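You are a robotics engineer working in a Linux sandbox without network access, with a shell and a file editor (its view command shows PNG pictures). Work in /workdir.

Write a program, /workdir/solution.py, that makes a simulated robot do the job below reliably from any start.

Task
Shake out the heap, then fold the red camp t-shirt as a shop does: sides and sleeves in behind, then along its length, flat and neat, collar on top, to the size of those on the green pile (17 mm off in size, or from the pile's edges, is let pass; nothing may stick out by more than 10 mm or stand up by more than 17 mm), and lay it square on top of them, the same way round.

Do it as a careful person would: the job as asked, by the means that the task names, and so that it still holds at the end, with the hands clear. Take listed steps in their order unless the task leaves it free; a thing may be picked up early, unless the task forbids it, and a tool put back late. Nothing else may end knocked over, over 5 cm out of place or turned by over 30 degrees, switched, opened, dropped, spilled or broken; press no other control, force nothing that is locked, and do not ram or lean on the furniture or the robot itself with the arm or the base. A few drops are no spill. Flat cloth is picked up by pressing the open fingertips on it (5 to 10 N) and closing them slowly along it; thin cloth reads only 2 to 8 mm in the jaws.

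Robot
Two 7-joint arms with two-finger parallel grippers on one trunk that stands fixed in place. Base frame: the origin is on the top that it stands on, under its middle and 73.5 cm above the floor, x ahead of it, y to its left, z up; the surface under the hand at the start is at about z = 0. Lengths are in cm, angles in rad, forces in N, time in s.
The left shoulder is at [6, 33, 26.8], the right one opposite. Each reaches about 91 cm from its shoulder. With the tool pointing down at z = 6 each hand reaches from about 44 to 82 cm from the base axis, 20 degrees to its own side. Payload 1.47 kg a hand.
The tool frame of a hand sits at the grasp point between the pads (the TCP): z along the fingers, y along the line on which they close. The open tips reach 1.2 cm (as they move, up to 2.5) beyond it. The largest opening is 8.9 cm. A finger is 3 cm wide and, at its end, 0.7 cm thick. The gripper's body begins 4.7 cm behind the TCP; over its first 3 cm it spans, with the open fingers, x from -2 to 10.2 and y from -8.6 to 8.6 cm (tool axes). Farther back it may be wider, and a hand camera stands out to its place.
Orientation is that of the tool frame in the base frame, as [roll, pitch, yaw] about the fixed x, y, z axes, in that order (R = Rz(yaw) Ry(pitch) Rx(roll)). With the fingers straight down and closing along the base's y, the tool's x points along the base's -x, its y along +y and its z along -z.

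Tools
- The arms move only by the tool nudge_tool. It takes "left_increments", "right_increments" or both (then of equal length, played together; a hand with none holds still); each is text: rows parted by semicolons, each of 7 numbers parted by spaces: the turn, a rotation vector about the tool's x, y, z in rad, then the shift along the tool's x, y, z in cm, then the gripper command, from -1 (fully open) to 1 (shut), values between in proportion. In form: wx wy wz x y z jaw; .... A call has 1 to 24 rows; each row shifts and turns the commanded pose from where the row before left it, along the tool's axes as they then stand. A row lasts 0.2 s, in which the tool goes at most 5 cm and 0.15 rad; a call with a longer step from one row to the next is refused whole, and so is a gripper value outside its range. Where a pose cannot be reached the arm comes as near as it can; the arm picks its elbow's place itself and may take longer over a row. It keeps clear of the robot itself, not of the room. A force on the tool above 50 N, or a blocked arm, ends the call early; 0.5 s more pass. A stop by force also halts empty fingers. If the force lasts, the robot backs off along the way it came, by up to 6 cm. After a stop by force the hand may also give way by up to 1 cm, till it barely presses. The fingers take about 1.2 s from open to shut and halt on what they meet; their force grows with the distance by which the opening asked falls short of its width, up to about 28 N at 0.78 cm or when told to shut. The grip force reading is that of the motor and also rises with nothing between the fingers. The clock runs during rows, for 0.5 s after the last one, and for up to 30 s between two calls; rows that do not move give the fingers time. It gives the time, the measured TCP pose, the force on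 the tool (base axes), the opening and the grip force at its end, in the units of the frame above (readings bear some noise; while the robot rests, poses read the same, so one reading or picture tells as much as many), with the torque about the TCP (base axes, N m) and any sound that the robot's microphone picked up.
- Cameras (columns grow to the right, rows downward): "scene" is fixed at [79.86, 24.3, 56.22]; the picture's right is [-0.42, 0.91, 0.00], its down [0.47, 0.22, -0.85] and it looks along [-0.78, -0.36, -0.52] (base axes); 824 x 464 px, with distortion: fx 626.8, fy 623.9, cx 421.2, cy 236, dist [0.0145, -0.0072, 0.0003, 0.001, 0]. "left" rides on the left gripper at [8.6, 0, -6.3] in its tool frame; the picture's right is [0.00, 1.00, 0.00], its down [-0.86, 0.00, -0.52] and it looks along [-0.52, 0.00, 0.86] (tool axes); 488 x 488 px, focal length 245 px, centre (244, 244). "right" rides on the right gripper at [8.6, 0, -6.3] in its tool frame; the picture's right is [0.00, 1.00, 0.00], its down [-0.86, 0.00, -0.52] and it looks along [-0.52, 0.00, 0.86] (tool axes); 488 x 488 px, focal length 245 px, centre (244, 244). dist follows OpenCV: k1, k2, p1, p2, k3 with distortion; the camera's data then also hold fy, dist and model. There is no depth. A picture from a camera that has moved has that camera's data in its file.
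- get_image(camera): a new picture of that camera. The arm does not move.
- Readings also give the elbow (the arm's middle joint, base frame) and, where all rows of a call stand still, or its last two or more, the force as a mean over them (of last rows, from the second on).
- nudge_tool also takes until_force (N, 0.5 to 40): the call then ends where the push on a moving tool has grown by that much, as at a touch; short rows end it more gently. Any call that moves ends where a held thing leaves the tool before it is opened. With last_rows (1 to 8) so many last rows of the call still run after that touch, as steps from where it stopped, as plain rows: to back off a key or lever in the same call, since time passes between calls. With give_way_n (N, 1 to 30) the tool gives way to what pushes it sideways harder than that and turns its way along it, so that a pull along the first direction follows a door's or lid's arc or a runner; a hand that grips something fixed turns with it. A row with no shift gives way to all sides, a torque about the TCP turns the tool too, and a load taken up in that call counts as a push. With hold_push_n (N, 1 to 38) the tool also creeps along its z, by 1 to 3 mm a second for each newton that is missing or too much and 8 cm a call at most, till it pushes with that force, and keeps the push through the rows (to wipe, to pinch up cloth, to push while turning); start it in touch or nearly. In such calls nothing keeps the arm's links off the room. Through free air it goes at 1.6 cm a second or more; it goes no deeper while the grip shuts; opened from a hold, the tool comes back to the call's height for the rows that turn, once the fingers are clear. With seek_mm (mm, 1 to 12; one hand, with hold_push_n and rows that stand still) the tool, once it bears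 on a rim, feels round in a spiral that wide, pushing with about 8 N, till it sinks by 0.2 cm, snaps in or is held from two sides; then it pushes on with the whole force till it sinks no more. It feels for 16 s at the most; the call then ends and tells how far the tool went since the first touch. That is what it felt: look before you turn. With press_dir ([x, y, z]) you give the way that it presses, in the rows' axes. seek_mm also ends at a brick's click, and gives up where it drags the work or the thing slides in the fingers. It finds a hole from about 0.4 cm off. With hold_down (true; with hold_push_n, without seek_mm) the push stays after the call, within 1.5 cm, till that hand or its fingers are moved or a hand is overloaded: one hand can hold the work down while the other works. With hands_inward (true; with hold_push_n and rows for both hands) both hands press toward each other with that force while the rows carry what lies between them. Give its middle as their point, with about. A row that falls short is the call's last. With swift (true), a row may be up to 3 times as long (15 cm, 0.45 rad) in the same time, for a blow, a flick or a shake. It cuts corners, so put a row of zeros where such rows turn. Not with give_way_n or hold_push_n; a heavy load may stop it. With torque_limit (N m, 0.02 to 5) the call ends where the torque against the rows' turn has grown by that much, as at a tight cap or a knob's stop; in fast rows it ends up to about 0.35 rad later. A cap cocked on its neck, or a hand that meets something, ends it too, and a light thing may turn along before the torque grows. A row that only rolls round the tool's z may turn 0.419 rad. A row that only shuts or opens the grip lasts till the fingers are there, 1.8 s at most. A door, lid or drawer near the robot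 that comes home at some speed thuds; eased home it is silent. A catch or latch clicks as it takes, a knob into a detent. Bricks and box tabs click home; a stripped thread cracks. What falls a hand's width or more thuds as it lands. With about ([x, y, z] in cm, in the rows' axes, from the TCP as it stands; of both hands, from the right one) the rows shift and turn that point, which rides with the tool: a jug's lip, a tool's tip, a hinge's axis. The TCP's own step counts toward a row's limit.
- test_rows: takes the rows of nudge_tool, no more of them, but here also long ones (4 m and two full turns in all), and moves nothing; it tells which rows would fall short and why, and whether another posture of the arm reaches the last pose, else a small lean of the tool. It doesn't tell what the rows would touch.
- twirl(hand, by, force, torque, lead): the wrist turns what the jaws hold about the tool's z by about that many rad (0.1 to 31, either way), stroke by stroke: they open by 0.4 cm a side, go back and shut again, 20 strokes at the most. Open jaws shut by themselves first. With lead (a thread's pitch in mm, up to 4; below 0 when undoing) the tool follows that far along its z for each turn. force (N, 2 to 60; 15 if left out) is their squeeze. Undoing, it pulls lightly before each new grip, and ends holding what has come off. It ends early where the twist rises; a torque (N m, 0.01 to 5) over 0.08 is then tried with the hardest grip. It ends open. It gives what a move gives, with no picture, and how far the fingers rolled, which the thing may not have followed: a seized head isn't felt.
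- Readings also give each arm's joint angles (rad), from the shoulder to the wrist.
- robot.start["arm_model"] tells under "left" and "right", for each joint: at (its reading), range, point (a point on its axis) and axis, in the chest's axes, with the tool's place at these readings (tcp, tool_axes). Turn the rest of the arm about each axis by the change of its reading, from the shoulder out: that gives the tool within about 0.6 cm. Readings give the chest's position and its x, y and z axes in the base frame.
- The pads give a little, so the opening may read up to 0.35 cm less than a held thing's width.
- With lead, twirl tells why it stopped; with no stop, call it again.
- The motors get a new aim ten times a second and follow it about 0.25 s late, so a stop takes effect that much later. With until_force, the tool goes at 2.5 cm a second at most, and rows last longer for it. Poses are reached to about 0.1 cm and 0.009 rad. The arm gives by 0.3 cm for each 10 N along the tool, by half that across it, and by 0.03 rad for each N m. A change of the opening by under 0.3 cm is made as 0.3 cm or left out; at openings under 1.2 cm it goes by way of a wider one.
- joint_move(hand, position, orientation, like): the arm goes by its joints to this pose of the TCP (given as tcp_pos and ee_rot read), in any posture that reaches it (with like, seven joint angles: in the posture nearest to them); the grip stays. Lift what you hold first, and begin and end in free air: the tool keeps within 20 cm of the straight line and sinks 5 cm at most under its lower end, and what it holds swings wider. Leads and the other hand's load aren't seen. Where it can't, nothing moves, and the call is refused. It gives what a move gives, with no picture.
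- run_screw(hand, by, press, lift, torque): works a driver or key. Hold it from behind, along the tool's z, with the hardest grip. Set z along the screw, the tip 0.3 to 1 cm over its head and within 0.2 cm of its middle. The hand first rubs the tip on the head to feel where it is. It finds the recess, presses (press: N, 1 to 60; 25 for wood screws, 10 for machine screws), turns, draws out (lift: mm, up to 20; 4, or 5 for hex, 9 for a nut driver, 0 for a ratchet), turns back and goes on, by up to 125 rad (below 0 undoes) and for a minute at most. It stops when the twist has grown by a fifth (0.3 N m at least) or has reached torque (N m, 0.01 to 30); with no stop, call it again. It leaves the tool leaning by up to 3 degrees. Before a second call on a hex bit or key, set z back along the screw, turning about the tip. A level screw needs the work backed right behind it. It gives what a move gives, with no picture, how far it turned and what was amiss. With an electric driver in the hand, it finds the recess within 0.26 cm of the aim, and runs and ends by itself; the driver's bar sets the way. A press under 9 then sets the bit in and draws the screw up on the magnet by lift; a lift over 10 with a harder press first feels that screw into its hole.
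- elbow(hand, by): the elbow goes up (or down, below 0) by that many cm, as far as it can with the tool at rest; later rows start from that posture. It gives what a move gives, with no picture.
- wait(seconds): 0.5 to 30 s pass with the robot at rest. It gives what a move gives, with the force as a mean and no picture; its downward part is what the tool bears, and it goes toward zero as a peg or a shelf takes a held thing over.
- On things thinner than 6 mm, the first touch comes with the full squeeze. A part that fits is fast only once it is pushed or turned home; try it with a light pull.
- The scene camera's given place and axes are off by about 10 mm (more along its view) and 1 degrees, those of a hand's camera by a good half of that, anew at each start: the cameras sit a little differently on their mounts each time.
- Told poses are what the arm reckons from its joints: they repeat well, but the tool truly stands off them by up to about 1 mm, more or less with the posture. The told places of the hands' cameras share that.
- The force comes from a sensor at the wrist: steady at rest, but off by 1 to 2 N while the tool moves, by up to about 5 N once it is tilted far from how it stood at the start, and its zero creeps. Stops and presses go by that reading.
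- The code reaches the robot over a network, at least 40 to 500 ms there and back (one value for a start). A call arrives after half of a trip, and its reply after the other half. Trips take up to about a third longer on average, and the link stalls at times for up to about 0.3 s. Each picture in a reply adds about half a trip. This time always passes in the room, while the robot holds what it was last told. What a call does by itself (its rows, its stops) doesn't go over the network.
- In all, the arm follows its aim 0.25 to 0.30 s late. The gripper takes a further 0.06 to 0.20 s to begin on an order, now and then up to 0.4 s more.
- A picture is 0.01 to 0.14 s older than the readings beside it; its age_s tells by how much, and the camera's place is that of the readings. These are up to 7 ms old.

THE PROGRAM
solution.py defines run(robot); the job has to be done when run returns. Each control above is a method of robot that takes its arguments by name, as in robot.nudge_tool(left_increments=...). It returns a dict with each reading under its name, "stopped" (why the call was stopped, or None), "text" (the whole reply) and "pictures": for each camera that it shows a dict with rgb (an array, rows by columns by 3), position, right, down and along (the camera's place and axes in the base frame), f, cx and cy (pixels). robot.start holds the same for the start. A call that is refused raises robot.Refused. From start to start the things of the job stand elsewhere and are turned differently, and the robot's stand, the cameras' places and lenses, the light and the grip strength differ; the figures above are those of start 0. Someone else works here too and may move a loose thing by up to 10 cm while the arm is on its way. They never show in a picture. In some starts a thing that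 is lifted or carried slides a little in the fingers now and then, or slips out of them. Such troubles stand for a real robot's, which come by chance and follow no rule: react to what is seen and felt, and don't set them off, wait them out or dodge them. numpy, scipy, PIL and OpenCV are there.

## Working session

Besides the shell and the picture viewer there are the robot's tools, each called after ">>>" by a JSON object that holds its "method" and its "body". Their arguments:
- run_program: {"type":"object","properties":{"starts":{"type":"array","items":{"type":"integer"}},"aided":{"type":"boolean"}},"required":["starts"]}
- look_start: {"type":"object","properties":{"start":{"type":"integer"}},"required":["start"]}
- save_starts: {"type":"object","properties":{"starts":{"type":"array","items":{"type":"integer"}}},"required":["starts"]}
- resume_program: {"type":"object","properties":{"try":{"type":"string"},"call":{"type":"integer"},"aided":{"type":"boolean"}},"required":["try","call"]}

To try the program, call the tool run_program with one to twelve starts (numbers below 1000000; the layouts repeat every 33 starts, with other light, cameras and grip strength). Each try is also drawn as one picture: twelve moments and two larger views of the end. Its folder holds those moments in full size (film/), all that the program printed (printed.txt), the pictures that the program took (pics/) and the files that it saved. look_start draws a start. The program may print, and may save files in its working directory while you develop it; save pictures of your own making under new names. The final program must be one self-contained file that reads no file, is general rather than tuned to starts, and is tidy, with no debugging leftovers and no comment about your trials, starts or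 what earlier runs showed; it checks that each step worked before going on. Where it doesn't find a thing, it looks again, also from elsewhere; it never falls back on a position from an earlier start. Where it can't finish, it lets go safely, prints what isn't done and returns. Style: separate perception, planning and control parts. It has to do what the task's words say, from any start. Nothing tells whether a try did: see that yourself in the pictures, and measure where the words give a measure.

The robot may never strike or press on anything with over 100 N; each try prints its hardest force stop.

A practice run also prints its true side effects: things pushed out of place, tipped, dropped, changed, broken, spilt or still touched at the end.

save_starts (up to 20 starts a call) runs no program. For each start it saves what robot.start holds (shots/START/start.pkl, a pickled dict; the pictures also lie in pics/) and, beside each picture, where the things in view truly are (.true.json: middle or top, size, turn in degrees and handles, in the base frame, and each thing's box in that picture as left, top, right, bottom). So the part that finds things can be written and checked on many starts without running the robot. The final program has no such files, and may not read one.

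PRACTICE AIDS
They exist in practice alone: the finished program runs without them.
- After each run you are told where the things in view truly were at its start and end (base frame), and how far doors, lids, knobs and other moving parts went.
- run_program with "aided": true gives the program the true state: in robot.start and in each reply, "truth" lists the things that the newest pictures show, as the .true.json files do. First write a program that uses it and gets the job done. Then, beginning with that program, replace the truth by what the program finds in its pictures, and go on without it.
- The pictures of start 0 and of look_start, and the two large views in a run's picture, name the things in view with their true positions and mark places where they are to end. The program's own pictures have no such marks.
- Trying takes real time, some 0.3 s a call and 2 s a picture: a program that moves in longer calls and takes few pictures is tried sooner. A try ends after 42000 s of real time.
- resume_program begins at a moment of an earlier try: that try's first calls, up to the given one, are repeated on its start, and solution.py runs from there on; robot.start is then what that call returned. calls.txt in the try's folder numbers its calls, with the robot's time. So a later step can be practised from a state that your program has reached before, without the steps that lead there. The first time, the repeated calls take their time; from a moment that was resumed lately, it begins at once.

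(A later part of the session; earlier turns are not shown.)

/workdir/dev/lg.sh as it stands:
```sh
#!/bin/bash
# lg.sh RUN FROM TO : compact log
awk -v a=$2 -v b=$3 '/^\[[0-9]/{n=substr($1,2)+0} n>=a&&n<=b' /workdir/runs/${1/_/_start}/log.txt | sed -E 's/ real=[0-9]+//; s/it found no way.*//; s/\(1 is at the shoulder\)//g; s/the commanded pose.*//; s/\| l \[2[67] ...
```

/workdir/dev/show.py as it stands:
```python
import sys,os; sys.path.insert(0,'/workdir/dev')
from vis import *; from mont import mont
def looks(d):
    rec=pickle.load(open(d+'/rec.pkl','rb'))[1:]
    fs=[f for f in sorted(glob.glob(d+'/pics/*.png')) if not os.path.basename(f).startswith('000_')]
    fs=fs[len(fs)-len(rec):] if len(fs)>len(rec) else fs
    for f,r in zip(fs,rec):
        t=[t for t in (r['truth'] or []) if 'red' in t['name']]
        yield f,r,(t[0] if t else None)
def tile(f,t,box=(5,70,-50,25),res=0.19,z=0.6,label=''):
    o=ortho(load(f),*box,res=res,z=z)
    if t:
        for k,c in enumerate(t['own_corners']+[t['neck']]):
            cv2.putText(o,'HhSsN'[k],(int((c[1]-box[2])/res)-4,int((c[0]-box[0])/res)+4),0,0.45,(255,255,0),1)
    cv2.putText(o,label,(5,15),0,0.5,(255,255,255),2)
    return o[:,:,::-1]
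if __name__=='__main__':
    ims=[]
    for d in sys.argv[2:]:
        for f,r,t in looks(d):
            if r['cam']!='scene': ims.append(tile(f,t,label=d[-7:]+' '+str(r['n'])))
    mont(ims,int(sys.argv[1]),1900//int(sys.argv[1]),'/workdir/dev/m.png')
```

```bash
cd /workdir; cat dev/sv.py dev/sh.py; dev/lg.sh 052_249 140 160 | uniq | cut -c1-230 | tail -32
```

```text
from sh import *
"calibrated top views of runs: sv.py COLS WIDTH run[:first[:last]] ..."
cols=int(sys.argv[1]); ims=[]
for a in sys.argv[2:]:
    d,*rg=a.split(':'); d='/workdir/runs/'+d.replace('_','_start'); lo,hi=([int(x) for x in rg]+[0,9999][len(rg):])
    rec=pickle.load(open(d+'/rec.pkl','rb')); M=rec[0].get('notes',{}).get('mounts'); L=list(looks(d))
    for i,(f,r,t) in enumerate(L):
        lab=d.split('start')[-1]+' #'+str(r['n'])
        if 'survey' in r['tag'] or not lo<=r['n']<=hi: continue
        if i+1<len(L) and L[i+1][1]['n']<=r['n']+2 and L[i+1][1]['tag']==r['tag'] and r['cam']!='scene' and t and L[i+1][2] and L[i+1][2]['own_corners']==t['own_corners'] and not os.environ.get('ALL'): continue
        if r['cam']=='scene':
            im=cv2.imread(f); im=cv2.resize(im,(600,338)); im=np.pad(im,((0,202),(0,0),(0,0))); cv2.putText(im,lab,(5,22),0,0.7,(255,255,255),2); ims.append(im); continue
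        v=View(r['cam'],load(f),M[r['cam']])
        if v.axes[2,2]>-0.6 or v.eye[2]<35:
            im=np.pad(cv2.resize(cv2.imread(f),(540,540)),((0,0),(0,60),(0,0))); cv2.putText(im,lab,(5,22),0,0.7,(255,255,255),2); ims.append(im); continue
        if 'pile' in r['tag']: continue
        im=top(v,t,lab) if v.eye[2]>48.5 else top(v,t,lab,half=(16.2,18),res=0.06,z=6.6 if t and t['top_z']>6.5 else 1.8)
        g=[q for q in r['truth'] or [] if 'green' in q['name'] and q['centre'][2]>3]
        if g and v.eye[2]<48.5:
            B=Box(np.array(g[0]['centre'][:2]),direction(rad(g[0]['yaw']+90)),18.9,22.9)
            Q=np.array([B.at(a*9.45,b*11.45) for a,b in((1,1),(1,-1),(-1,-1),(-1,1))])
            cv2.polylines(im,[((Q-v.eye[:2]+[16.2,18])[:,::-1]/0.06).round().astype(np.int32)],True,(255,255,0),1)
        ims.append(im)
mont(ims,cols,min(600,1900//cols),'/workdir/dev/m.png')
import sys; sys.path.insert(0,'/workdir/dev')
from show import *
exec("".join(open(f'/workdir/src/{n}.py').read() for n in ('a_head','b_maps','c_things')))
def views(d,skip=('survey',)):
    rec=pickle.load(open(d+'/rec.pkl','rb')); M=rec[0].get('notes',{}).get('mounts') or {h:np.zeros(6) for h in HANDS}
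    for f,r,t in looks(d):
        if r['cam']!='scene' and not any(s in r['tag'] for s in skip): yield View(r['cam'],load(f),M[r['cam']]),r,t
def top(v,t,label,c=None,half=(27,30),res=0.1,z=0.6):
    c=v.eye[:2] if c is None else c
    X,Y=np.meshgrid(np.arange(-half[0],half[0],res)+c[0],np.arange(-half[1],half[1],res)+c[1],indexing='ij')
    im=cv2.remap(v.rgb,v.pixel(np.stack([X,Y],-1),z).astype(np.float32),None,cv2.INTER_CUBIC)[:,:,::-1].copy()
    if t:
        for k,q in enumerate(t['own_corners']+[t['neck']]):
            cv2.putText(im,'HhSsN'[k],(int((q[1]-Y[0,0])/res)-4,int((q[0]-X[0,0])/res)+4),0,0.5,(0,255,255),1)
        label+=f" z{t['top_z']}"
    cv2.putText(im,label,(5,22),0,0.7,(255,255,255),2); return im
if __name__=='__main__':
    cols=int(sys.argv[1]); ims=[top(v,t,d.split('/')[-1].replace('start','')+' '+str(r['n'])) for d in sys.argv[2:] for v,r,t in views(d)]
    mont(ims,cols,min(600,1900//cols),'/workdir/dev/m.png')
[140] travel/swing t=309.9 | l [42.8,12.6,18.4] F[0.4,0.7,-0.6] g1.96 e56 j0.0,0.4 | r [40.8,-28.7,18.5] F[0.3,-0.2,0.0] g1.96 e56 j0.0,0.2 
[141] test take/can_reach
[142] take/take t=312.4 | l [42.8,12.6,3.1] F[0.5,0.4,-0.5] g3.64 e54 j0.0,0.4 | r [40.9,-28.6,3.0] F[0.1,-0.3,0.3] g3.72 e56 j0.0,0.2 
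[143] take/take t=315.7 | l [42.8,11.0,2.7] F[0.6,2.4,6.7] g0.2 e54 j0.0,0.5 | r [41.2,-27.0,2.9] F[-0.1,-2.3,7.0] g0.43 e56 j0.0,0.3 
[144] pull_sleeves/carry t=316.7 | l [42.5,10.9,2.9] F[0.4,0.6,-0.5] g0.2 e54 j0.0,0.5 | r [41.0,-26.9,3.3] F[0.2,-0.1,0.1] g0.43 e56 j0.0,0.3 
[145] stretch/carry t=319.8 | l [42.7,11.8,3.2] F[0.4,-0.3,-0.7] g0.2 e54 j0.0,0.4 | r [39.8,-30.4,3.2] F[0.2,0.2,0.5] g0.43 e56 j-0.0,0.2 STOP stopped in row 11 (right hand): the force on the tool changed by as much as was asked;
[146] stretch/carry t=321.6 | l [42.8,12.0,3.2] F[0.2,-0.5,-0.5] g0.2 e54 j0.0,0.4 | r [39.5,-31.4,3.2] F[0.3,1.2,0.6] g0.43 e56 j-0.0,0.1 STOP stopped in row 5 (right hand): the force on the tool changed by as much as was asked; 
[147] test release/can_reach
[148] test release/can_reach
[149] release/release t=324.7 | l [43.0,14.4,6.1] F[0.5,0.1,-0.7] g1.96 e55 j0.0,0.4 | r [39.1,-35.4,6.2] F[0.5,-0.2,0.1] g2.04 e56 j-0.1,0.1 
[150] look/travel t=326.1 | l [43.0,14.4,18.5] F[0.6,0.3,-1.3] g1.96 e57 j0.0,0.4 | r [39.1,-35.4,18.5] F[0.1,-0.1,-0.5] g2.04 e56 j-0.1,0.1 
[151] travel/swing t=328.4 | r [39.1,-35.4,18.5] F[0.2,-0.2,-0.2] g2.04 e56 j-0.1,0.1 
[152] travel/swing t=330.6 | r [26.1,-7.9,49.9] F[0.5,-0.3,-0.1] g2.04 e55 j0.3,0.9 
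[153] look right seek/look [[[7.4, -20.8, 1.3], [12.4, 8.9, 1.7], [45.9, 11.8, 0.8], [41.6, -33.0, 1.2]], [49.9, -13.6, -1.1], 0.95, 1.8]
## laid out: 1.00 sleeves 0.62, length 1.017
[154] look right seek/look [[[7.4, -20.8, 1.3], [12.4, 8.9, 1.7], [45.9, 11.8, 0.8], [41.6, -33.0, 1.2]], [49.9, -13.6, -1.1], 0.95, 1.8]
[155] travel/swing t=334.3 | r [37.9,-32.5,18.5] F[0.3,-0.2,-0.1] g2.04 e55 j0.4,-0.0 
[-] REFUSED joint_move travel/swing left [10, -22, 18] 
[-] REFUSED joint_move travel/swing left [12, -22, 18] 
[-] REFUSED joint_move travel/swing left [13, -22, 18] 
[-] REFUSED joint_move travel/swing left [16, -23, 18] 
[-] REFUSED joint_move travel/swing left [38, -32, 18] 
[156] travel/swing t=348.3 | r [12.8,-22.2,18.4] F[0.4,-0.3,-0.3] g2.04 e40 j0.1,0.7 
[157] travel/swing t=352.2 | l [37.8,-32.1,18.5] F[0.5,0.4,-0.6] g1.96 e42 j0.0,1.0 | r [12.8,-22.2,18.5] F[0.4,-0.1,-0.1] g2.04 e40 j0.1,0.7 
[158] test take/can_reach
[159] take/take t=356.6 | l [37.7,-32.4,3.1] F[0.8,1.0,1.0] g3.68 e36 j0.0,1.0 | r [13.0,-21.9,3.1] F[0.0,1.9,7.9] g3.32 e36 j-1.4,1.7 
## Starting again: a finger has met something hard
[160] travel/raise_elbows t=358.1 | l [37.7,-32.4,3.1] F[0.7,0.8,1.0] g3.68 e36 j0.0,1.0 | r [13.1,-21.9,3.1] F[-0.2,1.4,6.9] g3.32 e48 j-1.1,1.4 
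```

```bash
cd /workdir; python3 dev/sv.py 6 052_247:20:146
```

```text
(no output)
```

View /workdir/dev/m.png

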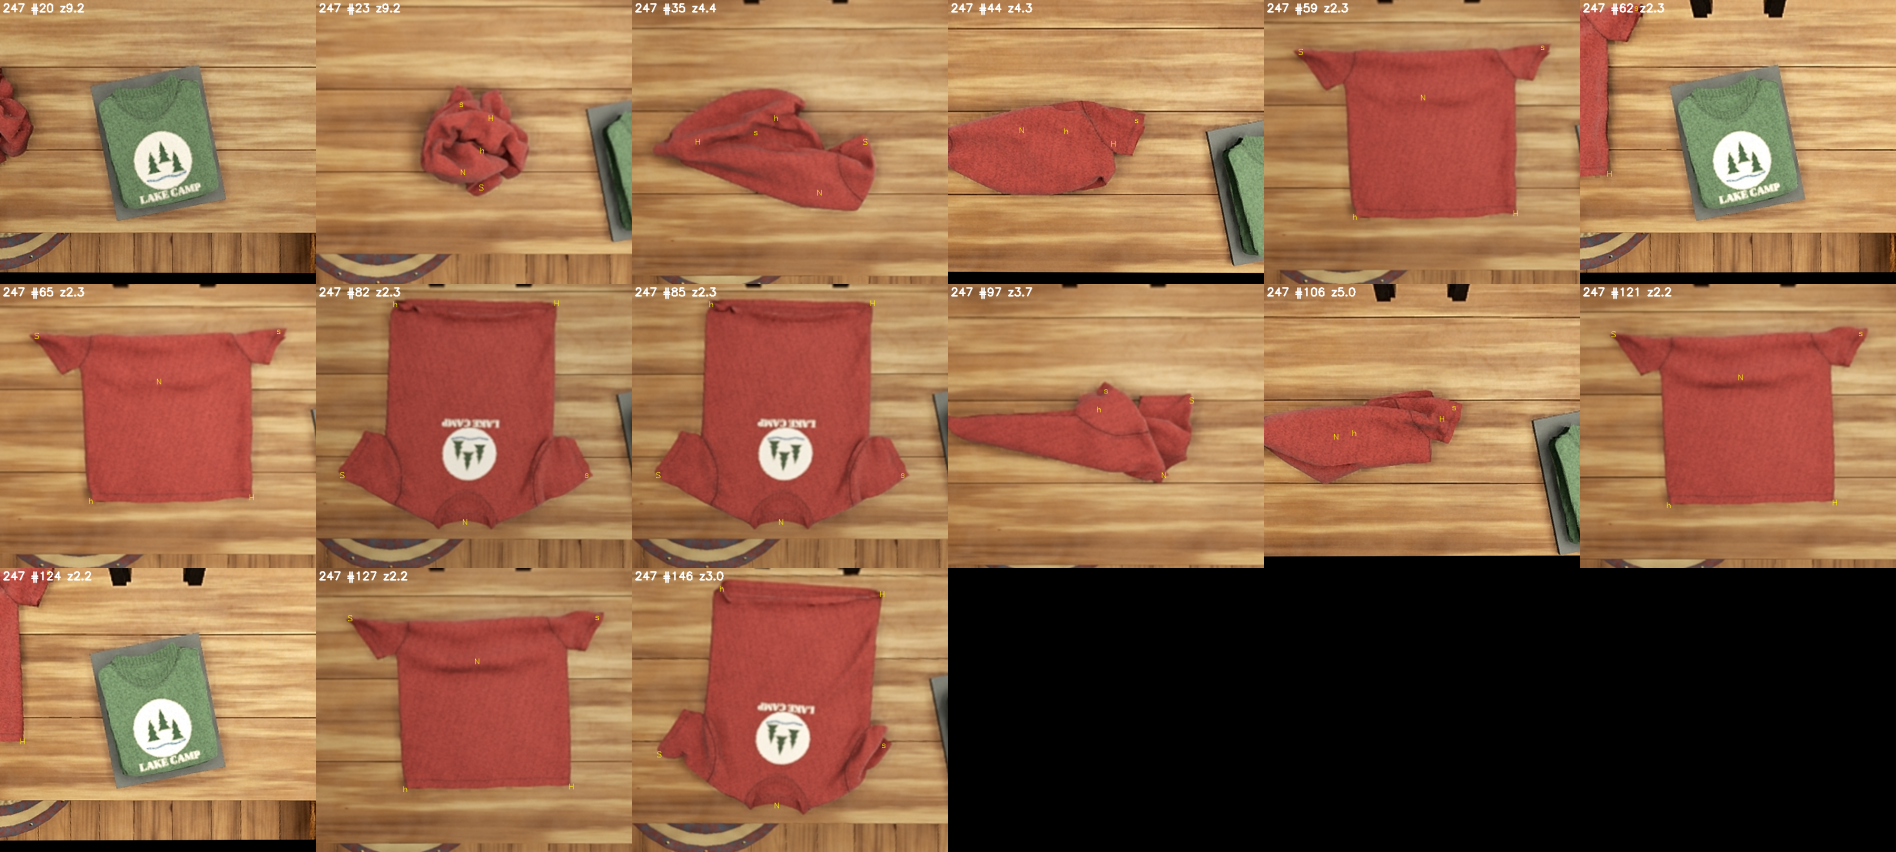

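```bash
cd /workdir; python3 dev/sv.py 8 052_268:55:300 052_235:190:308; cp dev/m.png dev/m1.png; python3 dev/sv.py 8 052_262:20:276 052_295:80:130; dev/lg.sh 052_249 245 258 | uniq | cut -c1-230 | tail -16; dev/lg.sh 052_276 30 44 | uniq | cut -c1-230 | tail -22;  dev/lg.sh 052_295 340 386 | uniq | cut -c1-200 | tail -70
```

```text
[247] travel/swing t=552.0 | r [33.8,-37.6,18.5] F[0.4,-0.1,-0.1] g2.0 e52 j-0.5,0.4 
[-] REFUSED joint_move travel/swing left [9, -23, 18] 
[-] REFUSED joint_move travel/swing left [10, -23, 18] 
[-] REFUSED joint_move travel/swing left [11, -23, 18] 
[248] travel/swing t=563.9 | l [13.9,-24.2,18.4] F[0.3,0.6,-1.7] g2.0 e50 j-0.1,1.0 | r [33.8,-37.6,18.5] F[0.4,-0.2,-0.1] g2.0 e52 j-0.5,0.4 
[249] test take/can_reach l (row 1: the arm would meet the robot's body; short by 2.4 cm and 0.0 rad; another posture of the arm reaches t
[250] test take/can_reach l (row 1: the arm would meet the robot's body; short by 2.4 cm and 0.0 rad; another posture of the arm reaches t
[251] test take/can_reach l (row 1: the arm would meet the robot's body; short by 2.4 cm and 0.0 rad; another posture of the arm reaches t
[252] travel/swing t=568.3 | r [33.8,-37.5,18.5] F[0.4,-0.2,-0.2] g2.0 e52 j-0.5,0.4 
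[253] travel/swing t=571.2 | r [24.8,-8.8,49.8] F[0.3,-0.1,0.0] g2.0 e54 j0.4,1.0 
[254] look right seek/look [[[6.2, -22.3, 1.6], [13.5, 8.0, 1.1], [48.7, 8.3, 0.4], [33.0, -38.3, 0.8]], [49.3, -18.1, -0.5], 0.97, 2.2]
[255] travel/swing t=575.3 | r [13.9,-24.2,18.5] F[0.4,-0.3,-0.2] g2.0 e40 j0.1,0.7 
[256] test take/can_reach
[257] take/take t=579.0 | r [14.2,-23.8,3.1] F[0.3,1.9,8.5] g3.36 e34 j-1.5,1.6 
## Starting again: a finger has met something hard
[258] travel/raise_elbows t=581.1 | r [14.2,-23.8,3.1] F[0.4,1.5,7.0] g3.36 e38 j-1.4,1.5 
[30] release/release t=63.4 | r [30.9,-63.1,7.7] F[-0.1,0.2,-0.6] g2.04 e53 j-1.6,-1.9 
[31] travel/raise_elbows t=64.7 | r [31.0,-63.1,7.7] F[0.1,0.1,-0.2] g2.04 e56 j-1.7,-2.2 
[32] look/travel t=66.1 | r [30.9,-63.0,18.5] F[0.0,0.1,-0.2] g2.04 e55 j-1.0,-2.1 
[33] travel/swing t=69.0 | r [23.1,-36.0,49.9] F[-0.2,0.1,0.4] g2.04 e48 j0.0,-0.2 
[34] look right seek/look [[[30.4, -56.9, 0.8], [24.1, -38.7, 0.1], [29.8, -28.0, 0.1], [25.7, -41.4, 0.7]], [42.5, -30.6, 0.2], 0.38, 4.8]
[35] travel/swing t=71.3 | r [30.7,-24.0,18.5] F[-0.1,0.1,0.5] g2.04 e50 j0.5,0.5 
[36] test take/can_reach
[37] take/take t=73.4 | r [30.7,-24.1,3.8] F[0.0,0.2,0.3] g3.96 e56 j0.8,0.6 
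[38] take/take t=76.5 | r [30.4,-23.8,2.9] F[0.6,-1.1,6.2] g0.48 e56 j0.8,0.6 
[39] trail/carry t=80.0 | r [30.3,-24.2,58.4] F[0.2,0.5,-0.2] g0.43 e55 j0.5,1.6 
[40] shake/carry t=82.8 | r [30.3,-24.2,58.3] F[-0.1,0.1,-0.5] g0.48 e55 j0.5,1.6 
[41] trail/carry t=87.9 | r [31.0,-60.2,4.7] F[-0.1,1.0,1.8] g0.48 e56 j0.1,0.7 
[42] travel/swing t=91.2 | l [21.8,-19.3,41.9] F[0.2,-0.6,0.3] g8.88 e54 j-0.0,1.4 | r [31.0,-60.1,4.7] F[0.0,0.6,1.4] g0.48 e56 j0.1,0.7 
[43] look left take_far_tip/look [[[20.7, -23.0, 0.9], [40.0, -35.5, 1.0], [29.4, -57.3, 2.0], [36.5, -31.3, 1.0]], [38.4, -57.0, 0.2], 0.44, 4.0]
[-] REFUSED joint_move travel/swing left [21, -25, 18] 
## Starting again: the arms do not reach
[44] put_down/open t=95.4 | l [21.9,-19.2,41.9] F[0.2,-0.5,0.1] g8.88 e54 j-0.0,1.4 | r [31.0,-60.2,7.7] F[0.0,0.2,0.1] g3.0 e56 j0.1,0.7 
[340] drape/carry t=749.2 | l [23.6,7.5,3.3] F[0.6,-0.9,0.1] g0.32 e56 j-0.0,-1.3 | r [6.3,-13.1,3.3] F[-0.6,-0.9,0.5] g0.36 e48 j-1.1,1.4 
[341] test release/can_reach
[342] test release/can_reach
[343] release/release t=752.2 | l [20.4,10.2,6.3] F[0.5,-0.9,-0.2] g1.96 e56 j-0.0,-1.2 | r [4.5,-11.4,6.3] F[-0.3,-0.6,0.1] g1.96 e48 j-1.0,1.4 
[344] travel/raise_elbows t=753.8 | l [20.4,10.2,6.3] F[0.3,-0.9,-0.1] g1.96 e56 j-0.0,-1.2 | r [4.5,-11.5,6.3] F[-0.5,-0.5,0.3] g1.96 e54 j-0.2,0.9 
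[345] look/travel t=755.1 | l [20.4,10.1,18.6] F[0.1,-1.1,-0.2] g1.96 e53 j-0.0,-1.2 | r [4.6,-11.5,18.4] F[-0.5,-1.0,0.4] g1.96 e48 j-0.1,0.9 
[346] travel/swing t=757.9 | r [4.6,-11.5,18.5] F[-0.6,-0.7,0.3] g1.96 e48 j-0.1,0.9 
[347] travel/swing t=760.5 | r [25.1,-11.5,49.9] F[-0.3,-0.6,0.2] g1.96 e54 j0.5,1.4 
[348] look right seek/look [[[3.4, -13.9, 1.5], [22.6, 10.0, 1.4], [54.0, -4.1, 0.9], [22.7, -29.6, 0.1]], [46.2, -27.6, 0.2], 0.93, 2.4]
## laid out: 0.99 sleeves 0.42, length 1.030
[349] look right seek/look [[[3.4, -13.9, 1.5], [22.6, 10.0, 1.4], [54.0, -4.1, 0.9], [22.7, -29.6, 0.1]], [46.2, -27.6, 0.2], 0.93, 2.4]
[350] travel/swing t=764.8 | r [20.4,-33.1,18.4] F[-0.4,-0.7,0.3] g1.96 e37 j0.0,0.7 
[351] travel/swing t=768.0 | l [48.0,-3.1,18.5] F[0.0,-1.1,-0.1] g1.96 e53 j-0.0,0.0 | r [20.4,-33.1,18.5] F[-0.2,-0.6,0.4] g1.96 e37 j0.0,0.7 
[352] test take/can_reach
[353] take/take t=771.9 | l [48.0,-3.2,3.0] F[0.2,-0.6,-0.4] g3.68 e49 j0.0,0.0 | r [20.9,-33.1,3.2] F[-1.1,0.3,4.6] g3.68 e37 j-1.4,1.5 
[354] take/take t=775.2 | l [47.2,-4.5,2.7] F[0.6,1.4,7.8] g0.28 e49 j0.0,0.1 | r [21.9,-31.9,3.0] F[-2.3,-1.9,8.0] g0.36 e38 j-1.4,1.6 
[355] pull_sleeves/carry t=776.1 | l [47.0,-4.5,2.9] F[0.5,-1.0,-0.1] g0.28 e49 j0.0,0.1 | r [21.9,-31.8,3.5] F[-0.3,-0.3,0.1] g0.36 e38 j-1.4,1.5 
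[356] stretch/carry t=779.5 | l [47.7,-3.8,3.2] F[-0.3,-1.4,0.2] g0.28 e49 j0.0,0.0 | r [22.6,-36.2,3.3] F[-0.1,0.1,0.5] g0.36 e36 j-1.4,1.3 STOP stopped in row 13 (right hand): the force on the tool 
[357] stretch/carry t=781.2 | l [47.9,-3.8,3.2] F[-0.9,-2.3,-0.1] g0.28 e49 j0.0,0.0 | r [22.7,-37.1,3.2] F[0.5,0.6,0.7] g0.41 e36 j-1.4,1.3 STOP stopped in row 5 (right hand): the force on the tool c
[358] test release/can_reach
[359] test release/can_reach
[360] release/release t=784.9 | l [49.4,-2.0,6.1] F[-0.1,-0.7,0.0] g1.96 e50 j0.0,-0.0 | r [20.1,-40.2,6.2] F[-0.6,-0.7,0.3] g2.0 e33 j-1.2,1.0 
[361] travel/raise_elbows t=786.4 | l [49.4,-2.0,6.1] F[0.2,-0.4,-0.1] g1.96 e50 j0.0,-0.0 | r [20.1,-40.2,6.2] F[-0.5,-0.6,0.3] g2.0 e47 j-0.7,0.7 
[362] look/travel t=787.8 | l [49.4,-1.9,18.4] F[-0.2,-0.3,-0.4] g1.96 e53 j0.0,-0.0 | r [20.1,-40.2,18.5] F[-0.5,-0.5,0.1] g2.0 e42 j-0.4,0.7 
[363] travel/swing t=790.2 | r [20.1,-40.2,18.4] F[-0.6,-0.6,0.1] g2.0 e42 j-0.4,0.7 
[364] travel/swing t=792.6 | r [25.1,-11.4,49.9] F[-0.4,-0.5,-0.1] g2.0 e54 j0.5,1.4 
[365] look right seek/look [[[3.6, -19.5, 1.5], [23.3, 4.5, 1.4], [53.1, -6.2, 0.7], [22.3, -35.8, 0.1]], [45.7, -31.2, -0.2], 0.92, 2.0]
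## laid out: 0.97 sleeves 0.47, length 0.980
[366] look right seek/look [[[3.6, -19.5, 1.5], [23.3, 4.5, 1.4], [53.1, -6.2, 0.7], [22.3, -35.8, 0.1]], [45.7, -31.2, -0.2], 0.92, 2.0]
[367] travel/swing t=796.5 | r [20.6,-39.2,18.5] F[-0.4,-0.8,0.3] g2.0 e40 j0.0,0.2 
[368] travel/swing t=799.0 | l [50.7,-5.7,18.5] F[-0.1,0.0,0.0] g1.96 e51 j0.0,0.1 | r [20.6,-39.2,18.5] F[-0.6,-0.7,0.1] g2.0 e40 j0.0,0.2 
[369] test take/can_reach
[370] take/take t=802.3 | l [50.8,-5.5,3.1] F[0.2,-0.3,0.3] g3.68 e47 j0.0,0.1 | r [20.8,-39.4,3.1] F[-0.6,-0.5,1.0] g3.72 e38 j-1.4,1.0 
[371] take/take t=805.5 | l [50.1,-7.0,2.7] F[1.3,1.1,6.7] g0.28 e47 j0.0,0.1 | r [21.8,-38.0,3.0] F[-1.7,-1.7,7.4] g0.32 e39 j-1.4,1.1 
[372] pull_sleeves/carry t=806.4 | l [49.8,-7.0,2.8] F[0.5,-0.7,0.0] g0.28 e47 j0.0,0.1 | r [21.8,-38.0,3.4] F[-0.7,-0.3,0.2] g0.32 e39 j-1.3,1.1 
[373] stretch/carry t=808.6 | l [50.6,-6.5,3.0] F[-0.5,-1.4,-0.1] g0.28 e47 j0.0,0.1 | r [21.8,-40.0,3.3] F[-0.2,0.5,0.4] g0.32 e38 j-1.3,1.0 STOP stopped in row 7 (left hand): the force on the tool c
[374] test release/can_reach
[375] test release/can_reach
[376] release/release t=811.3 | l [52.9,-3.2,6.0] F[-0.1,-0.9,-0.4] g1.96 e48 j0.0,0.0 | r [19.4,-43.1,6.3] F[-0.8,-0.4,0.2] g2.04 e36 j-1.2,0.8 
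[377] travel/raise_elbows t=813.8 | l [53.0,-3.3,6.0] F[0.0,-0.7,-0.2] g1.96 e48 j0.0,0.0 | r [19.4,-43.1,6.4] F[-0.7,-0.4,0.4] g2.04 e36 j-1.2,0.8 
[378] look/travel t=815.9 | l [53.0,-3.3,18.4] F[0.1,-0.8,-0.3] g1.96 e51 j0.0,0.0 | r [19.3,-43.2,18.5] F[-0.5,-0.4,0.3] g2.04 e35 j-0.7,0.8 
[379] travel/swing t=819.0 | r [19.3,-43.1,18.5] F[-0.5,-0.5,0.4] g2.04 e35 j-0.7,0.8 
[380] travel/swing t=821.4 | r [25.0,-11.4,49.9] F[-0.4,-0.6,0.2] g2.04 e54 j0.4,1.4 
[381] look right seek/look [[[3.7, -21.5, 1.5], [22.6, 3.1, 1.4], [53.3, -6.9, 0.1], [22.7, -37.0, 0.1]], [45.8, -31.4, -1.0], 0.91, 1.9]
## laid out: 1.00 sleeves 0.50, length 0.965
[382] look right seek/look [[[3.7, -21.5, 1.5], [22.6, 3.1, 1.4], [53.3, -6.9, 0.1], [22.7, -37.0, 0.1]], [45.8, -31.4, -1.0], 0.91, 1.9]
[383] travel/swing t=825.1 | r [25.3,-41.5,18.4] F[-0.4,-0.6,0.5] g2.04 e45 j-0.4,0.6 
[-] REFUSED joint_move travel/swing left [6, -22, 18] 
[-] REFUSED joint_move travel/swing left [7, -23, 18] 
[-] REFUSED joint_move travel/swing left [8, -24, 18] 
[-] REFUSED joint_move travel/swing left [10, -26, 18] 
[384] travel/swing t=835.5 | r [25.0,-11.4,49.8] F[-0.3,-0.5,0.3] g2.04 e54 j0.5,1.4 
[385] look right seek/look [[[3.7, -21.5, 1.5], [22.6, 3.1, 1.4], [53.3, -6.9, 0.1], [22.7, -37.0, 0.1]], [45.8, -31.4, -1.0], 0.91, 1.9]
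[386] travel/swing t=838.9 
[-] REFUSED joint_move travel/swing left [6, -22, 18] 
[-] REFUSED joint_move travel/swing left [7, -23, 18] 
[-] REFUSED joint_move travel/swing left [8, -24, 18] 
[-] REFUSED joint_move travel/swing left [10, -26, 18] 
## Starting again: the arms do not reach
## CAP
```

View /workdir/dev/m1.png

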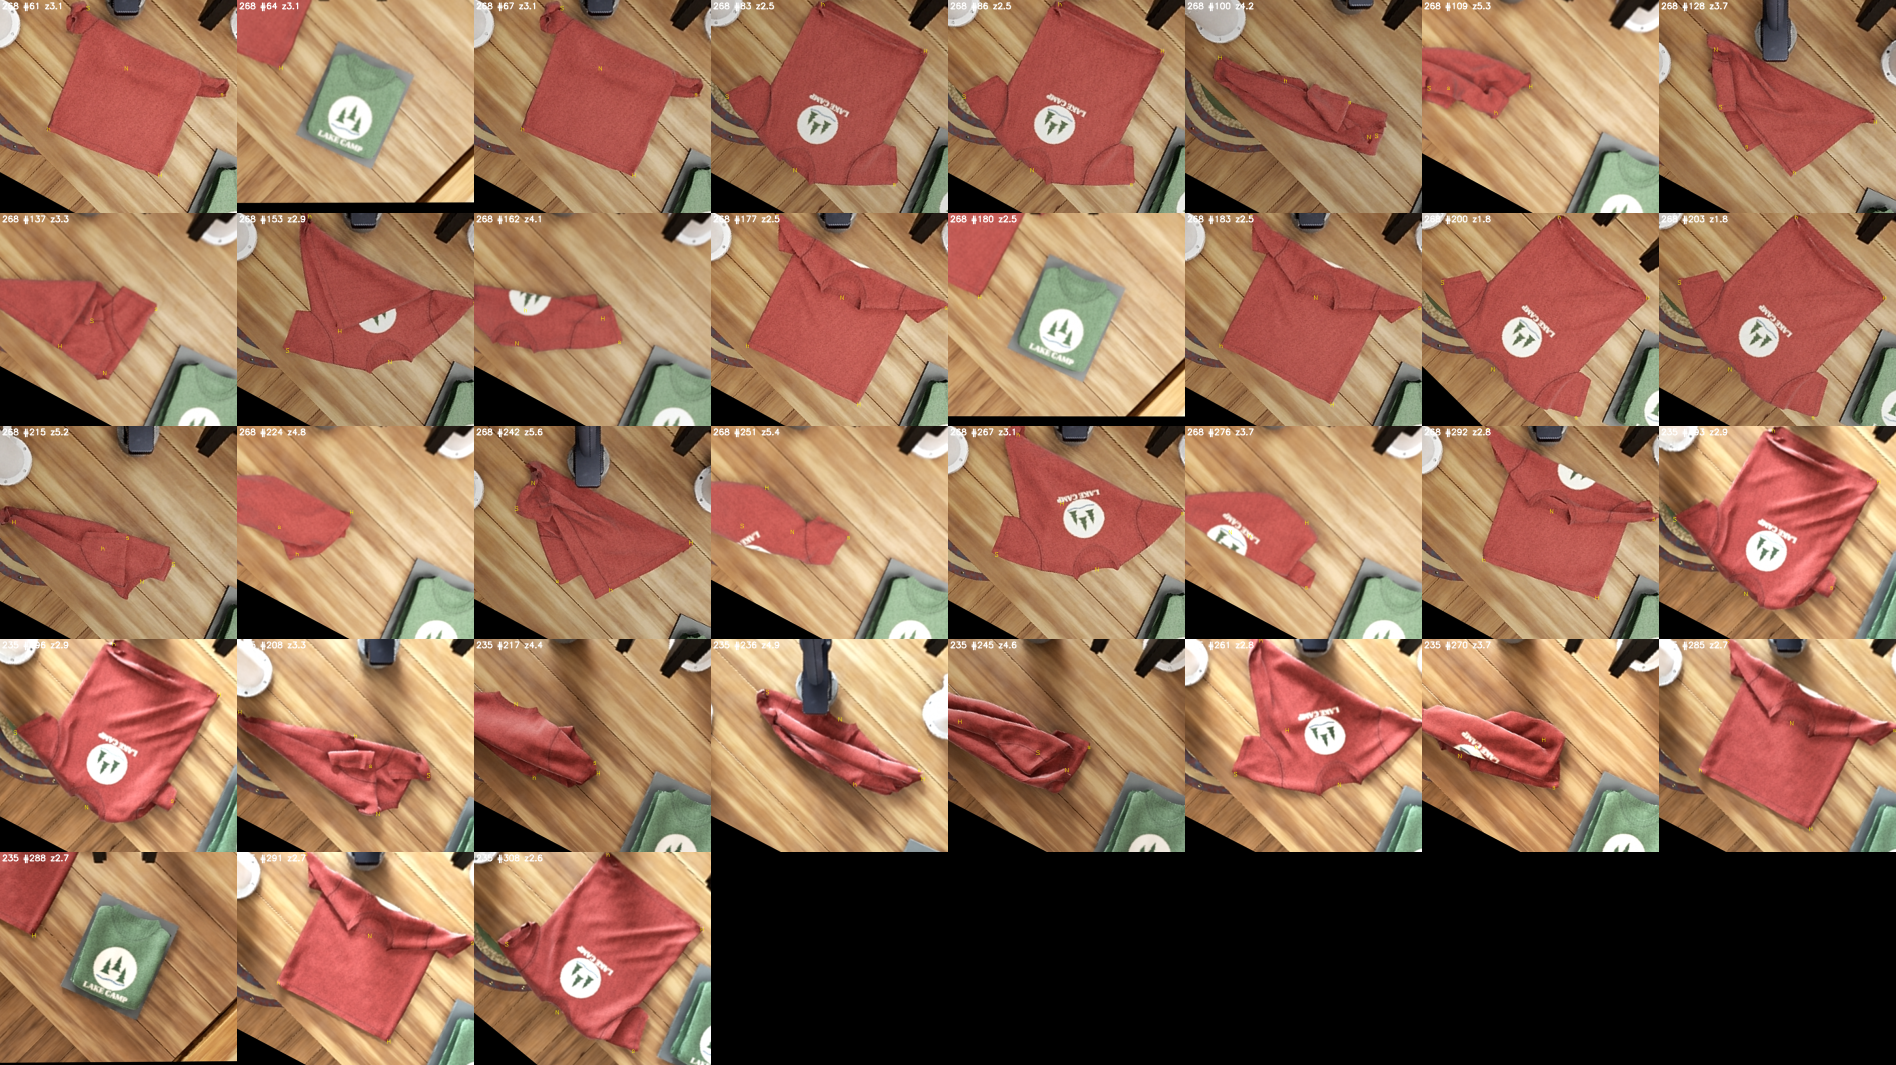

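View /workdir/dev/m.png

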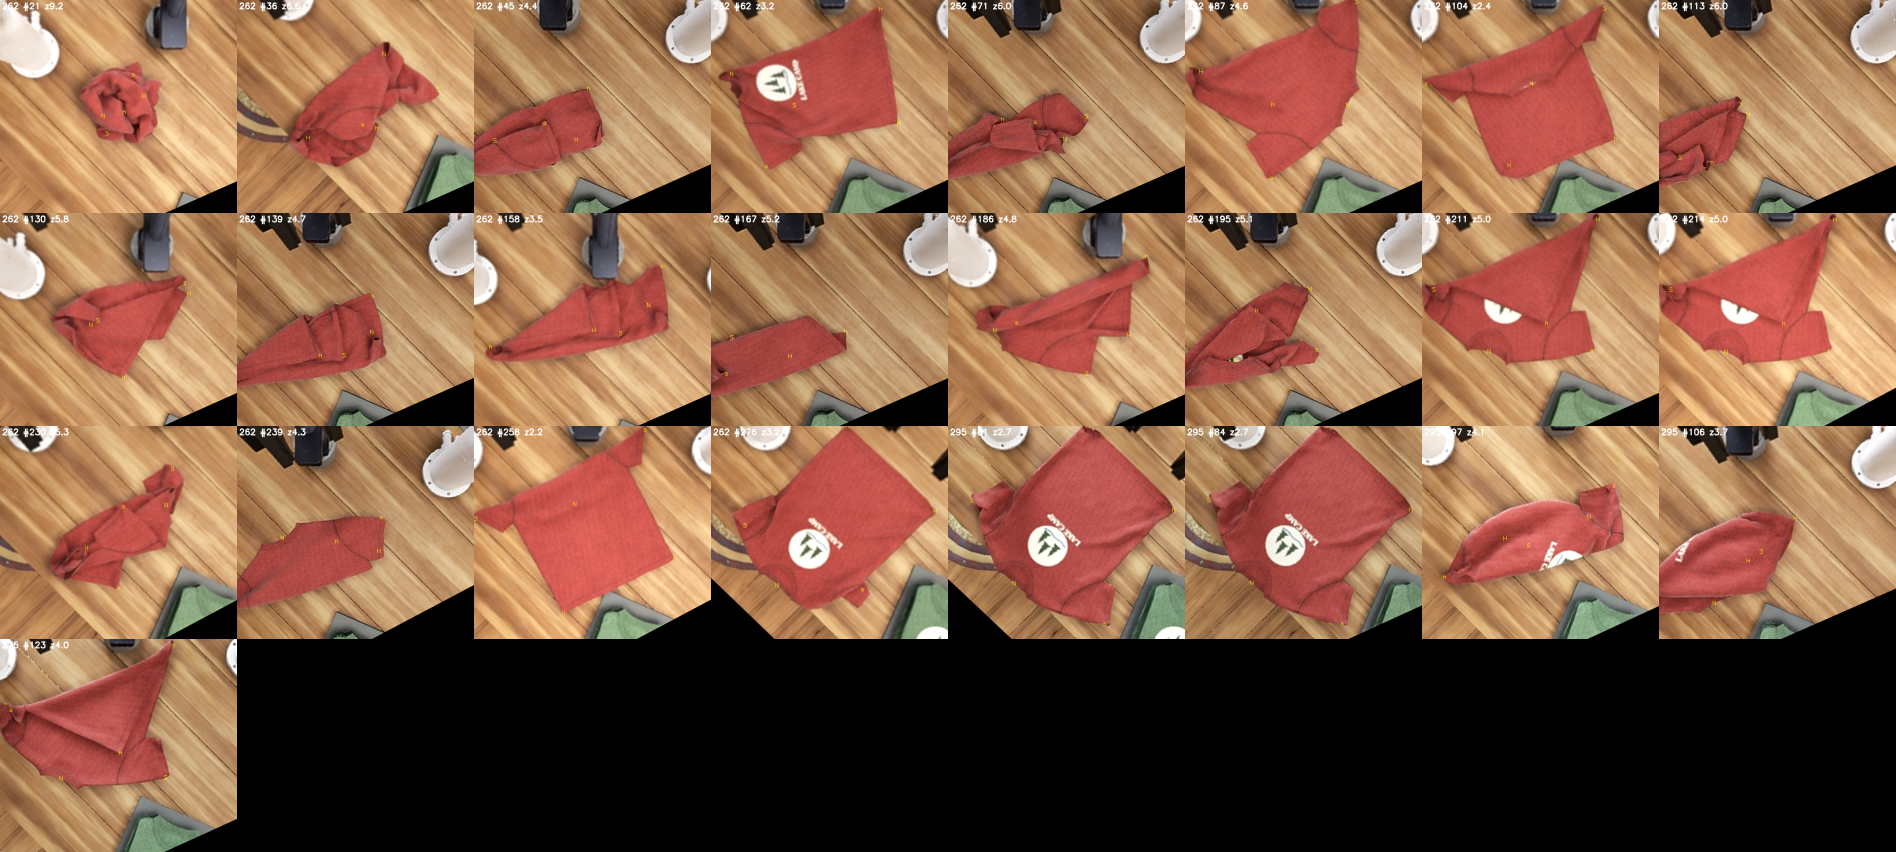

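```bash
cd /workdir; python3 dev/sv.py 6 052_249:335:468 052_247:295:335 052_295:190:214; cp dev/m.png dev/m1.png;  python3 dev/sv.py 5 052_243:95:215 052_243:338:344;  dev/lg.sh 052_249 385 468 | uniq | cut -c1-190 | grep -v test | tail -60
```

```text
[399] travel/swing t=880.4 | l [45.7,-16.1,18.4] F[0.9,0.4,-1.0] g1.96 e48 j-0.0,1.9 | r [36.2,-29.7,18.5] F[0.4,-0.3,-0.2] g2.04 e54 j0.4,2.1 
[400] travel/swing t=881.5 | l [43.8,-18.9,18.5] F[1.1,0.6,-0.4] g1.96 e47 j-0.0,1.9 | r [36.2,-29.7,18.5] F[0.5,-0.4,-0.3] g2.04 e54 j0.4,2.1 
[402] travel/swing t=883.2 | l [43.8,-18.9,18.5] F[1.2,0.4,-0.9] g1.96 e47 j-0.0,1.9 | r [34.2,-32.5,18.5] F[0.5,-0.2,-0.1] g2.04 e52 j0.5,1.8 
[403] travel/swing t=884.3 | l [45.6,-16.1,18.5] F[0.6,0.8,-0.6] g1.96 e48 j-0.0,1.9 | r [34.3,-32.5,18.5] F[0.5,-0.2,-0.2] g2.04 e52 j0.5,1.8 
[404] travel/swing t=885.6 | l [45.6,-16.1,18.5] F[0.9,0.5,-0.5] g1.96 e48 j-0.0,1.9 | r [36.3,-29.7,18.5] F[0.4,-0.1,-0.3] g2.04 e54 j0.4,2.1 
[405] travel/swing t=886.7 | l [43.8,-18.9,18.5] F[0.9,0.7,-0.6] g1.96 e47 j-0.0,1.9 | r [36.2,-29.7,18.5] F[0.3,-0.2,-0.4] g2.04 e54 j0.4,2.1 
[407] travel/swing t=888.5 | l [45.8,-16.0,18.5] F[1.1,0.5,-0.6] g1.96 e49 j0.0,1.8 | r [36.2,-29.7,18.5] F[0.3,-0.2,-0.2] g2.04 e54 j0.4,2.1 
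[408] travel/swing t=889.9 | l [45.8,-16.0,18.5] F[0.9,0.5,-0.6] g1.96 e49 j0.0,1.8 | r [34.2,-32.7,18.5] F[0.3,-0.1,-0.1] g2.04 e51 j0.5,1.7 
[409] travel/swing t=891.1 | l [45.8,-16.0,18.5] F[1.0,0.5,-0.6] g1.96 e49 j0.0,1.8 | r [36.1,-29.9,18.5] F[0.7,0.2,0.0] g2.04 e53 j0.5,1.9 
[410] travel/swing t=892.2 | l [44.0,-18.7,18.6] F[0.8,0.7,0.0] g1.96 e48 j0.0,1.9 | r [36.1,-30.0,18.4] F[0.4,-0.3,-0.3] g2.04 e53 j0.5,1.9 
[412] travel/swing t=893.8 | l [45.9,-15.9,18.6] F[0.9,0.6,-0.7] g1.96 e49 j0.0,1.8 | r [36.1,-30.0,18.4] F[0.5,-0.3,-0.3] g2.04 e53 j0.5,1.9 
[413] travel/swing t=895.0 | l [45.8,-16.0,18.5] F[0.9,0.5,-0.7] g1.96 e49 j0.0,1.8 | r [34.2,-32.7,18.5] F[0.6,0.0,-0.3] g2.04 e51 j0.5,1.7 
[414] travel/swing t=896.2 | l [44.0,-18.6,18.5] F[1.3,0.6,-0.7] g1.96 e48 j0.0,1.9 | r [34.2,-32.7,18.5] F[0.5,-0.1,-0.3] g2.04 e51 j0.5,1.7 
[415] travel/swing t=897.4 | l [43.9,-18.7,18.4] F[1.1,0.6,-0.5] g1.96 e48 j0.0,1.9 | r [36.1,-29.9,18.5] F[0.4,-0.5,-0.3] g2.04 e53 j0.5,1.9 
[417] travel/swing t=899.0 | l [43.9,-18.7,18.4] F[1.1,0.7,-0.4] g1.96 e48 j0.0,1.9 | r [34.1,-32.7,18.5] F[0.4,-0.2,-0.4] g2.04 e51 j0.5,1.7 
[418] travel/swing t=900.2 | l [45.8,-16.0,18.5] F[1.0,0.3,-0.4] g1.96 e49 j0.0,1.8 | r [34.2,-32.6,18.5] F[0.5,-0.2,-0.3] g2.04 e51 j0.5,1.7 
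[419] travel/swing t=901.3 | l [44.0,-18.7,18.5] F[0.9,0.4,-0.3] g1.96 e48 j0.0,1.9 | r [34.2,-32.6,18.5] F[0.5,-0.1,-0.3] g2.04 e51 j0.5,1.7 
[420] travel/swing t=902.5 | l [44.0,-18.7,18.5] F[1.1,0.5,-0.5] g1.96 e48 j0.0,1.9 | r [36.1,-29.9,18.5] F[0.4,-0.5,-0.3] g2.04 e53 j0.5,1.9 
[422] travel/swing t=904.1 | l [45.8,-15.9,18.6] F[1.0,0.2,-0.6] g1.96 e49 j0.0,1.8 | r [36.1,-30.0,18.5] F[0.4,-0.5,-0.3] g2.04 e53 j0.5,1.9 
[423] travel/swing t=905.4 | l [45.8,-16.0,18.5] F[0.9,0.2,-0.7] g1.96 e49 j0.0,1.8 | r [34.2,-32.6,18.5] F[0.4,0.0,-0.3] g2.04 e51 j0.5,1.7 
[424] travel/swing t=907.3 | l [43.9,-18.7,18.5] F[1.1,0.6,-0.6] g1.96 e48 j0.0,1.9 | r [34.2,-32.6,18.5] F[0.6,0.0,-0.2] g2.04 e51 j0.5,1.7 
[425] travel/swing t=908.5 | l [44.0,-18.6,18.5] F[1.2,0.6,-0.5] g1.96 e48 j0.0,1.9 | r [36.1,-29.9,18.5] F[0.3,-0.1,-0.2] g2.04 e53 j0.5,1.9 
[427] travel/swing t=910.2 | l [44.0,-18.6,18.5] F[1.1,0.5,-0.6] g1.96 e48 j0.0,1.9 | r [34.1,-32.8,18.5] F[0.3,-0.1,-0.4] g2.04 e51 j0.5,1.7 
[428] travel/swing t=914.8 | l [46.0,-15.8,18.6] F[1.0,0.6,-0.5] g1.96 e49 j0.0,-1.4 | r [34.1,-32.8,18.5] F[0.5,-0.1,-0.3] g2.04 e51 j0.5,1.7 
[429] travel/swing t=916.7 | l [43.9,-18.6,18.5] F[1.1,0.6,-1.0] g1.96 e48 j0.0,-1.3 | r [34.1,-32.8,18.5] F[0.4,-0.1,-0.2] g2.04 e51 j0.5,1.7 
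[430] travel/swing t=917.8 | l [43.9,-18.6,18.5] F[1.0,0.6,-0.9] g1.96 e48 j0.0,-1.3 | r [35.9,-30.1,18.5] F[0.1,-0.5,-0.1] g2.04 e52 j0.5,1.8 
[432] travel/swing t=919.3 | l [45.9,-15.8,18.5] F[0.7,0.2,-0.6] g1.96 e49 j0.0,-1.4 | r [35.9,-30.1,18.5] F[0.2,-0.4,-0.2] g2.04 e52 j0.5,1.8 
[433] travel/swing t=920.5 | l [45.9,-15.8,18.4] F[0.7,0.2,-0.5] g1.96 e49 j0.0,-1.4 | r [34.1,-32.9,18.4] F[0.4,-0.2,-0.2] g2.04 e51 j0.5,1.7 
[434] travel/swing t=922.4 | l [44.0,-18.5,18.5] F[1.0,0.5,-0.6] g1.96 e48 j-0.0,-1.3 | r [34.1,-32.8,18.4] F[0.5,-0.3,-0.3] g2.04 e51 j0.5,1.7 
[435] travel/swing t=923.5 | l [44.0,-18.5,18.5] F[1.2,0.4,-0.5] g1.96 e48 j-0.0,-1.3 | r [36.0,-30.1,18.4] F[0.3,-0.2,-0.3] g2.04 e52 j0.5,1.8 
[437] travel/swing t=925.0 | l [45.9,-15.8,18.5] F[0.8,-0.1,-0.8] g1.96 e49 j-0.0,-1.4 | r [36.0,-30.1,18.4] F[0.3,-0.1,-0.4] g2.04 e52 j0.5,1.8 
[438] travel/swing t=926.1 | l [46.0,-15.7,18.5] F[0.9,0.3,-0.7] g1.96 e49 j-0.0,-1.4 | r [34.1,-32.8,18.5] F[0.2,-0.1,-0.4] g2.04 e51 j0.5,1.7 
[439] travel/swing t=927.4 | l [44.1,-18.4,18.5] F[0.9,0.7,-0.5] g1.96 e48 j0.1,-1.3 | r [34.0,-32.8,18.5] F[0.5,0.0,-0.5] g2.04 e51 j0.5,1.7 
[440] travel/swing t=928.5 | l [44.1,-18.4,18.5] F[0.8,0.6,-0.5] g1.96 e48 j0.1,-1.3 | r [36.0,-30.0,18.4] F[0.4,-0.3,-0.1] g2.04 e52 j0.5,1.8 
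[442] travel/swing t=930.2 | l [45.9,-15.8,18.6] F[0.7,0.1,-1.2] g1.96 e49 j-0.0,-1.4 | r [36.0,-30.1,18.4] F[0.3,-0.4,-0.2] g2.04 e52 j0.5,1.8 
[443] travel/swing t=931.4 | l [46.0,-15.7,18.5] F[0.9,0.2,-0.9] g1.96 e49 j-0.0,-1.4 | r [34.0,-32.9,18.5] F[0.5,-0.2,-0.3] g2.04 e51 j0.5,1.7 
[444] travel/swing t=932.7 | l [44.1,-18.6,18.5] F[1.0,0.3,-0.2] g1.96 e48 j0.0,-1.3 | r [34.0,-32.9,18.5] F[0.6,-0.2,-0.3] g2.04 e51 j0.5,1.7 
[445] travel/swing t=933.8 | l [44.1,-18.5,18.5] F[1.0,0.4,-0.3] g1.96 e48 j0.0,-1.3 | r [36.0,-30.1,18.4] F[0.3,-0.4,-0.2] g2.04 e52 j0.5,1.8 
[447] travel/swing t=939.5 | l [45.9,-15.8,18.4] F[0.8,0.5,-0.8] g1.96 e49 j-0.0,1.7 | r [36.0,-30.1,18.4] F[0.2,-0.4,-0.1] g2.04 e52 j0.5,1.8 
[448] travel/swing t=944.2 | l [46.0,-15.8,18.4] F[0.8,0.5,-0.7] g1.96 e49 j-0.0,1.7 | r [34.1,-32.9,18.5] F[0.5,-0.3,-0.2] g2.04 e51 j0.5,-1.5 
[449] travel/swing t=945.6 | l [45.9,-15.8,18.4] F[0.8,0.4,-0.7] g1.96 e49 j-0.0,1.7 | r [35.9,-30.1,18.5] F[0.4,-0.4,-0.2] g2.04 e53 j0.3,-1.2 
[450] travel/swing t=946.7 | l [44.1,-18.5,18.4] F[1.0,-0.1,-0.4] g1.96 e48 j-0.0,1.8 | r [36.0,-30.0,18.5] F[0.2,-0.4,-0.2] g2.04 e53 j0.3,-1.2 
[452] take/take t=949.3 | l [43.9,-18.5,3.7] F[1.0,0.0,-0.5] g5.47 e44 j-0.0,1.7 | r [36.0,-30.2,3.6] F[0.4,-0.3,-0.1] g5.47 e56 j0.3,-1.4 
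[453] take/take t=952.5 | l [41.9,-17.5,3.1] F[2.5,0.0,5.6] g0.43 e46 j-0.0,1.7 | r [34.2,-28.7,3.1] F[1.9,-1.3,5.9] g0.56 e56 j0.4,-1.4 
[454] fold_length/carry t=956.8 | l [54.9,-25.8,16.9] F[0.7,-0.1,0.0] g0.41 e45 j0.0,1.6 | r [48.1,-38.0,17.5] F[0.4,-0.3,-0.4] g0.2 e57 j0.2,-1.3 
[455] fold_length/carry t=961.5 | l [27.1,-6.5,4.1] F[13.7,34.2,-1.0] g0.41 e54 j-0.1,2.0 | r [20.2,-18.8,4.5] F[-11.7,-34.0,2.3] g0.2 e53 j-0.3,0.6 
[456] look left release/peek [[[24.3, -14.6, 1.1], [25.8, -11.9, 0.5], [31.9, -11.1, 0.7], [28.9, -26.0, 1.4]], [25.7, -13.2, 2.9], 0.25, 4.5]
[457] look right release/peek [[[24.3, -14.6, 1.1], [25.8, -11.9, 0.5], [31.9, -11.1, 0.7], [28.9, -26.0, 1.4]], [25.7, -13.2, 2.9], 0.25, 4.5]
[460] release/release t=966.0 | l [21.7,-5.2,6.8] F[0.1,2.9,4.0] g1.96 e56 j-1.4,2.3 | r [14.8,-16.1,6.4] F[1.5,-2.8,-4.3] g2.0 e54 j-0.2,0.7 
[461] travel/raise_elbows t=967.1 | l [21.7,-5.1,6.8] F[0.1,2.8,3.9] g1.96 e56 j-1.4,2.3 | r [14.8,-16.1,6.4] F[1.7,-2.7,-4.4] g2.0 e54 j-0.2,0.7 
[462] look/travel t=969.9 | l [21.7,-5.2,18.5] F[0.4,6.6,4.9] g1.96 e56 j-0.3,2.4 | r [14.8,-16.3,18.3] F[1.1,-6.2,-5.3] g2.0 e49 j-0.1,0.6 
[463] travel/swing t=973.3 | l [21.8,-5.3,18.3] F[0.8,0.2,-0.1] g1.96 e56 j-0.3,2.4 
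[464] travel/swing t=976.4 | l [23.3,25.7,41.9] F[1.1,0.3,-0.2] g1.96 e45 j-0.0,0.6 
[465] look left seek/look [[[24.3, -15.0, 1.0], [25.8, -12.9, 0.5], [31.9, -12.0, 0.8], [29.3, -26.3, 1.4]], [23.6, -12.8, 1.9], 0.26, 4.7]
[466] travel/swing t=979.8 
[467] travel/swing t=982.6 | r [24.1,-17.6,34.1] F[0.4,-0.3,-0.1] g2.0 e47 j-0.1,1.0 
[468] look right seek/look [[[24.3, -15.0, 1.0], [25.8, -12.9, 0.5], [31.9, -12.0, 0.8], [29.3, -26.3, 1.4]], [23.6, -12.8, 1.9], 0.26, 4.7]
## an edge: 0.4 cm off
## the size: 2.5 cm off
## Starting again: the size is 2.5 cm off
```

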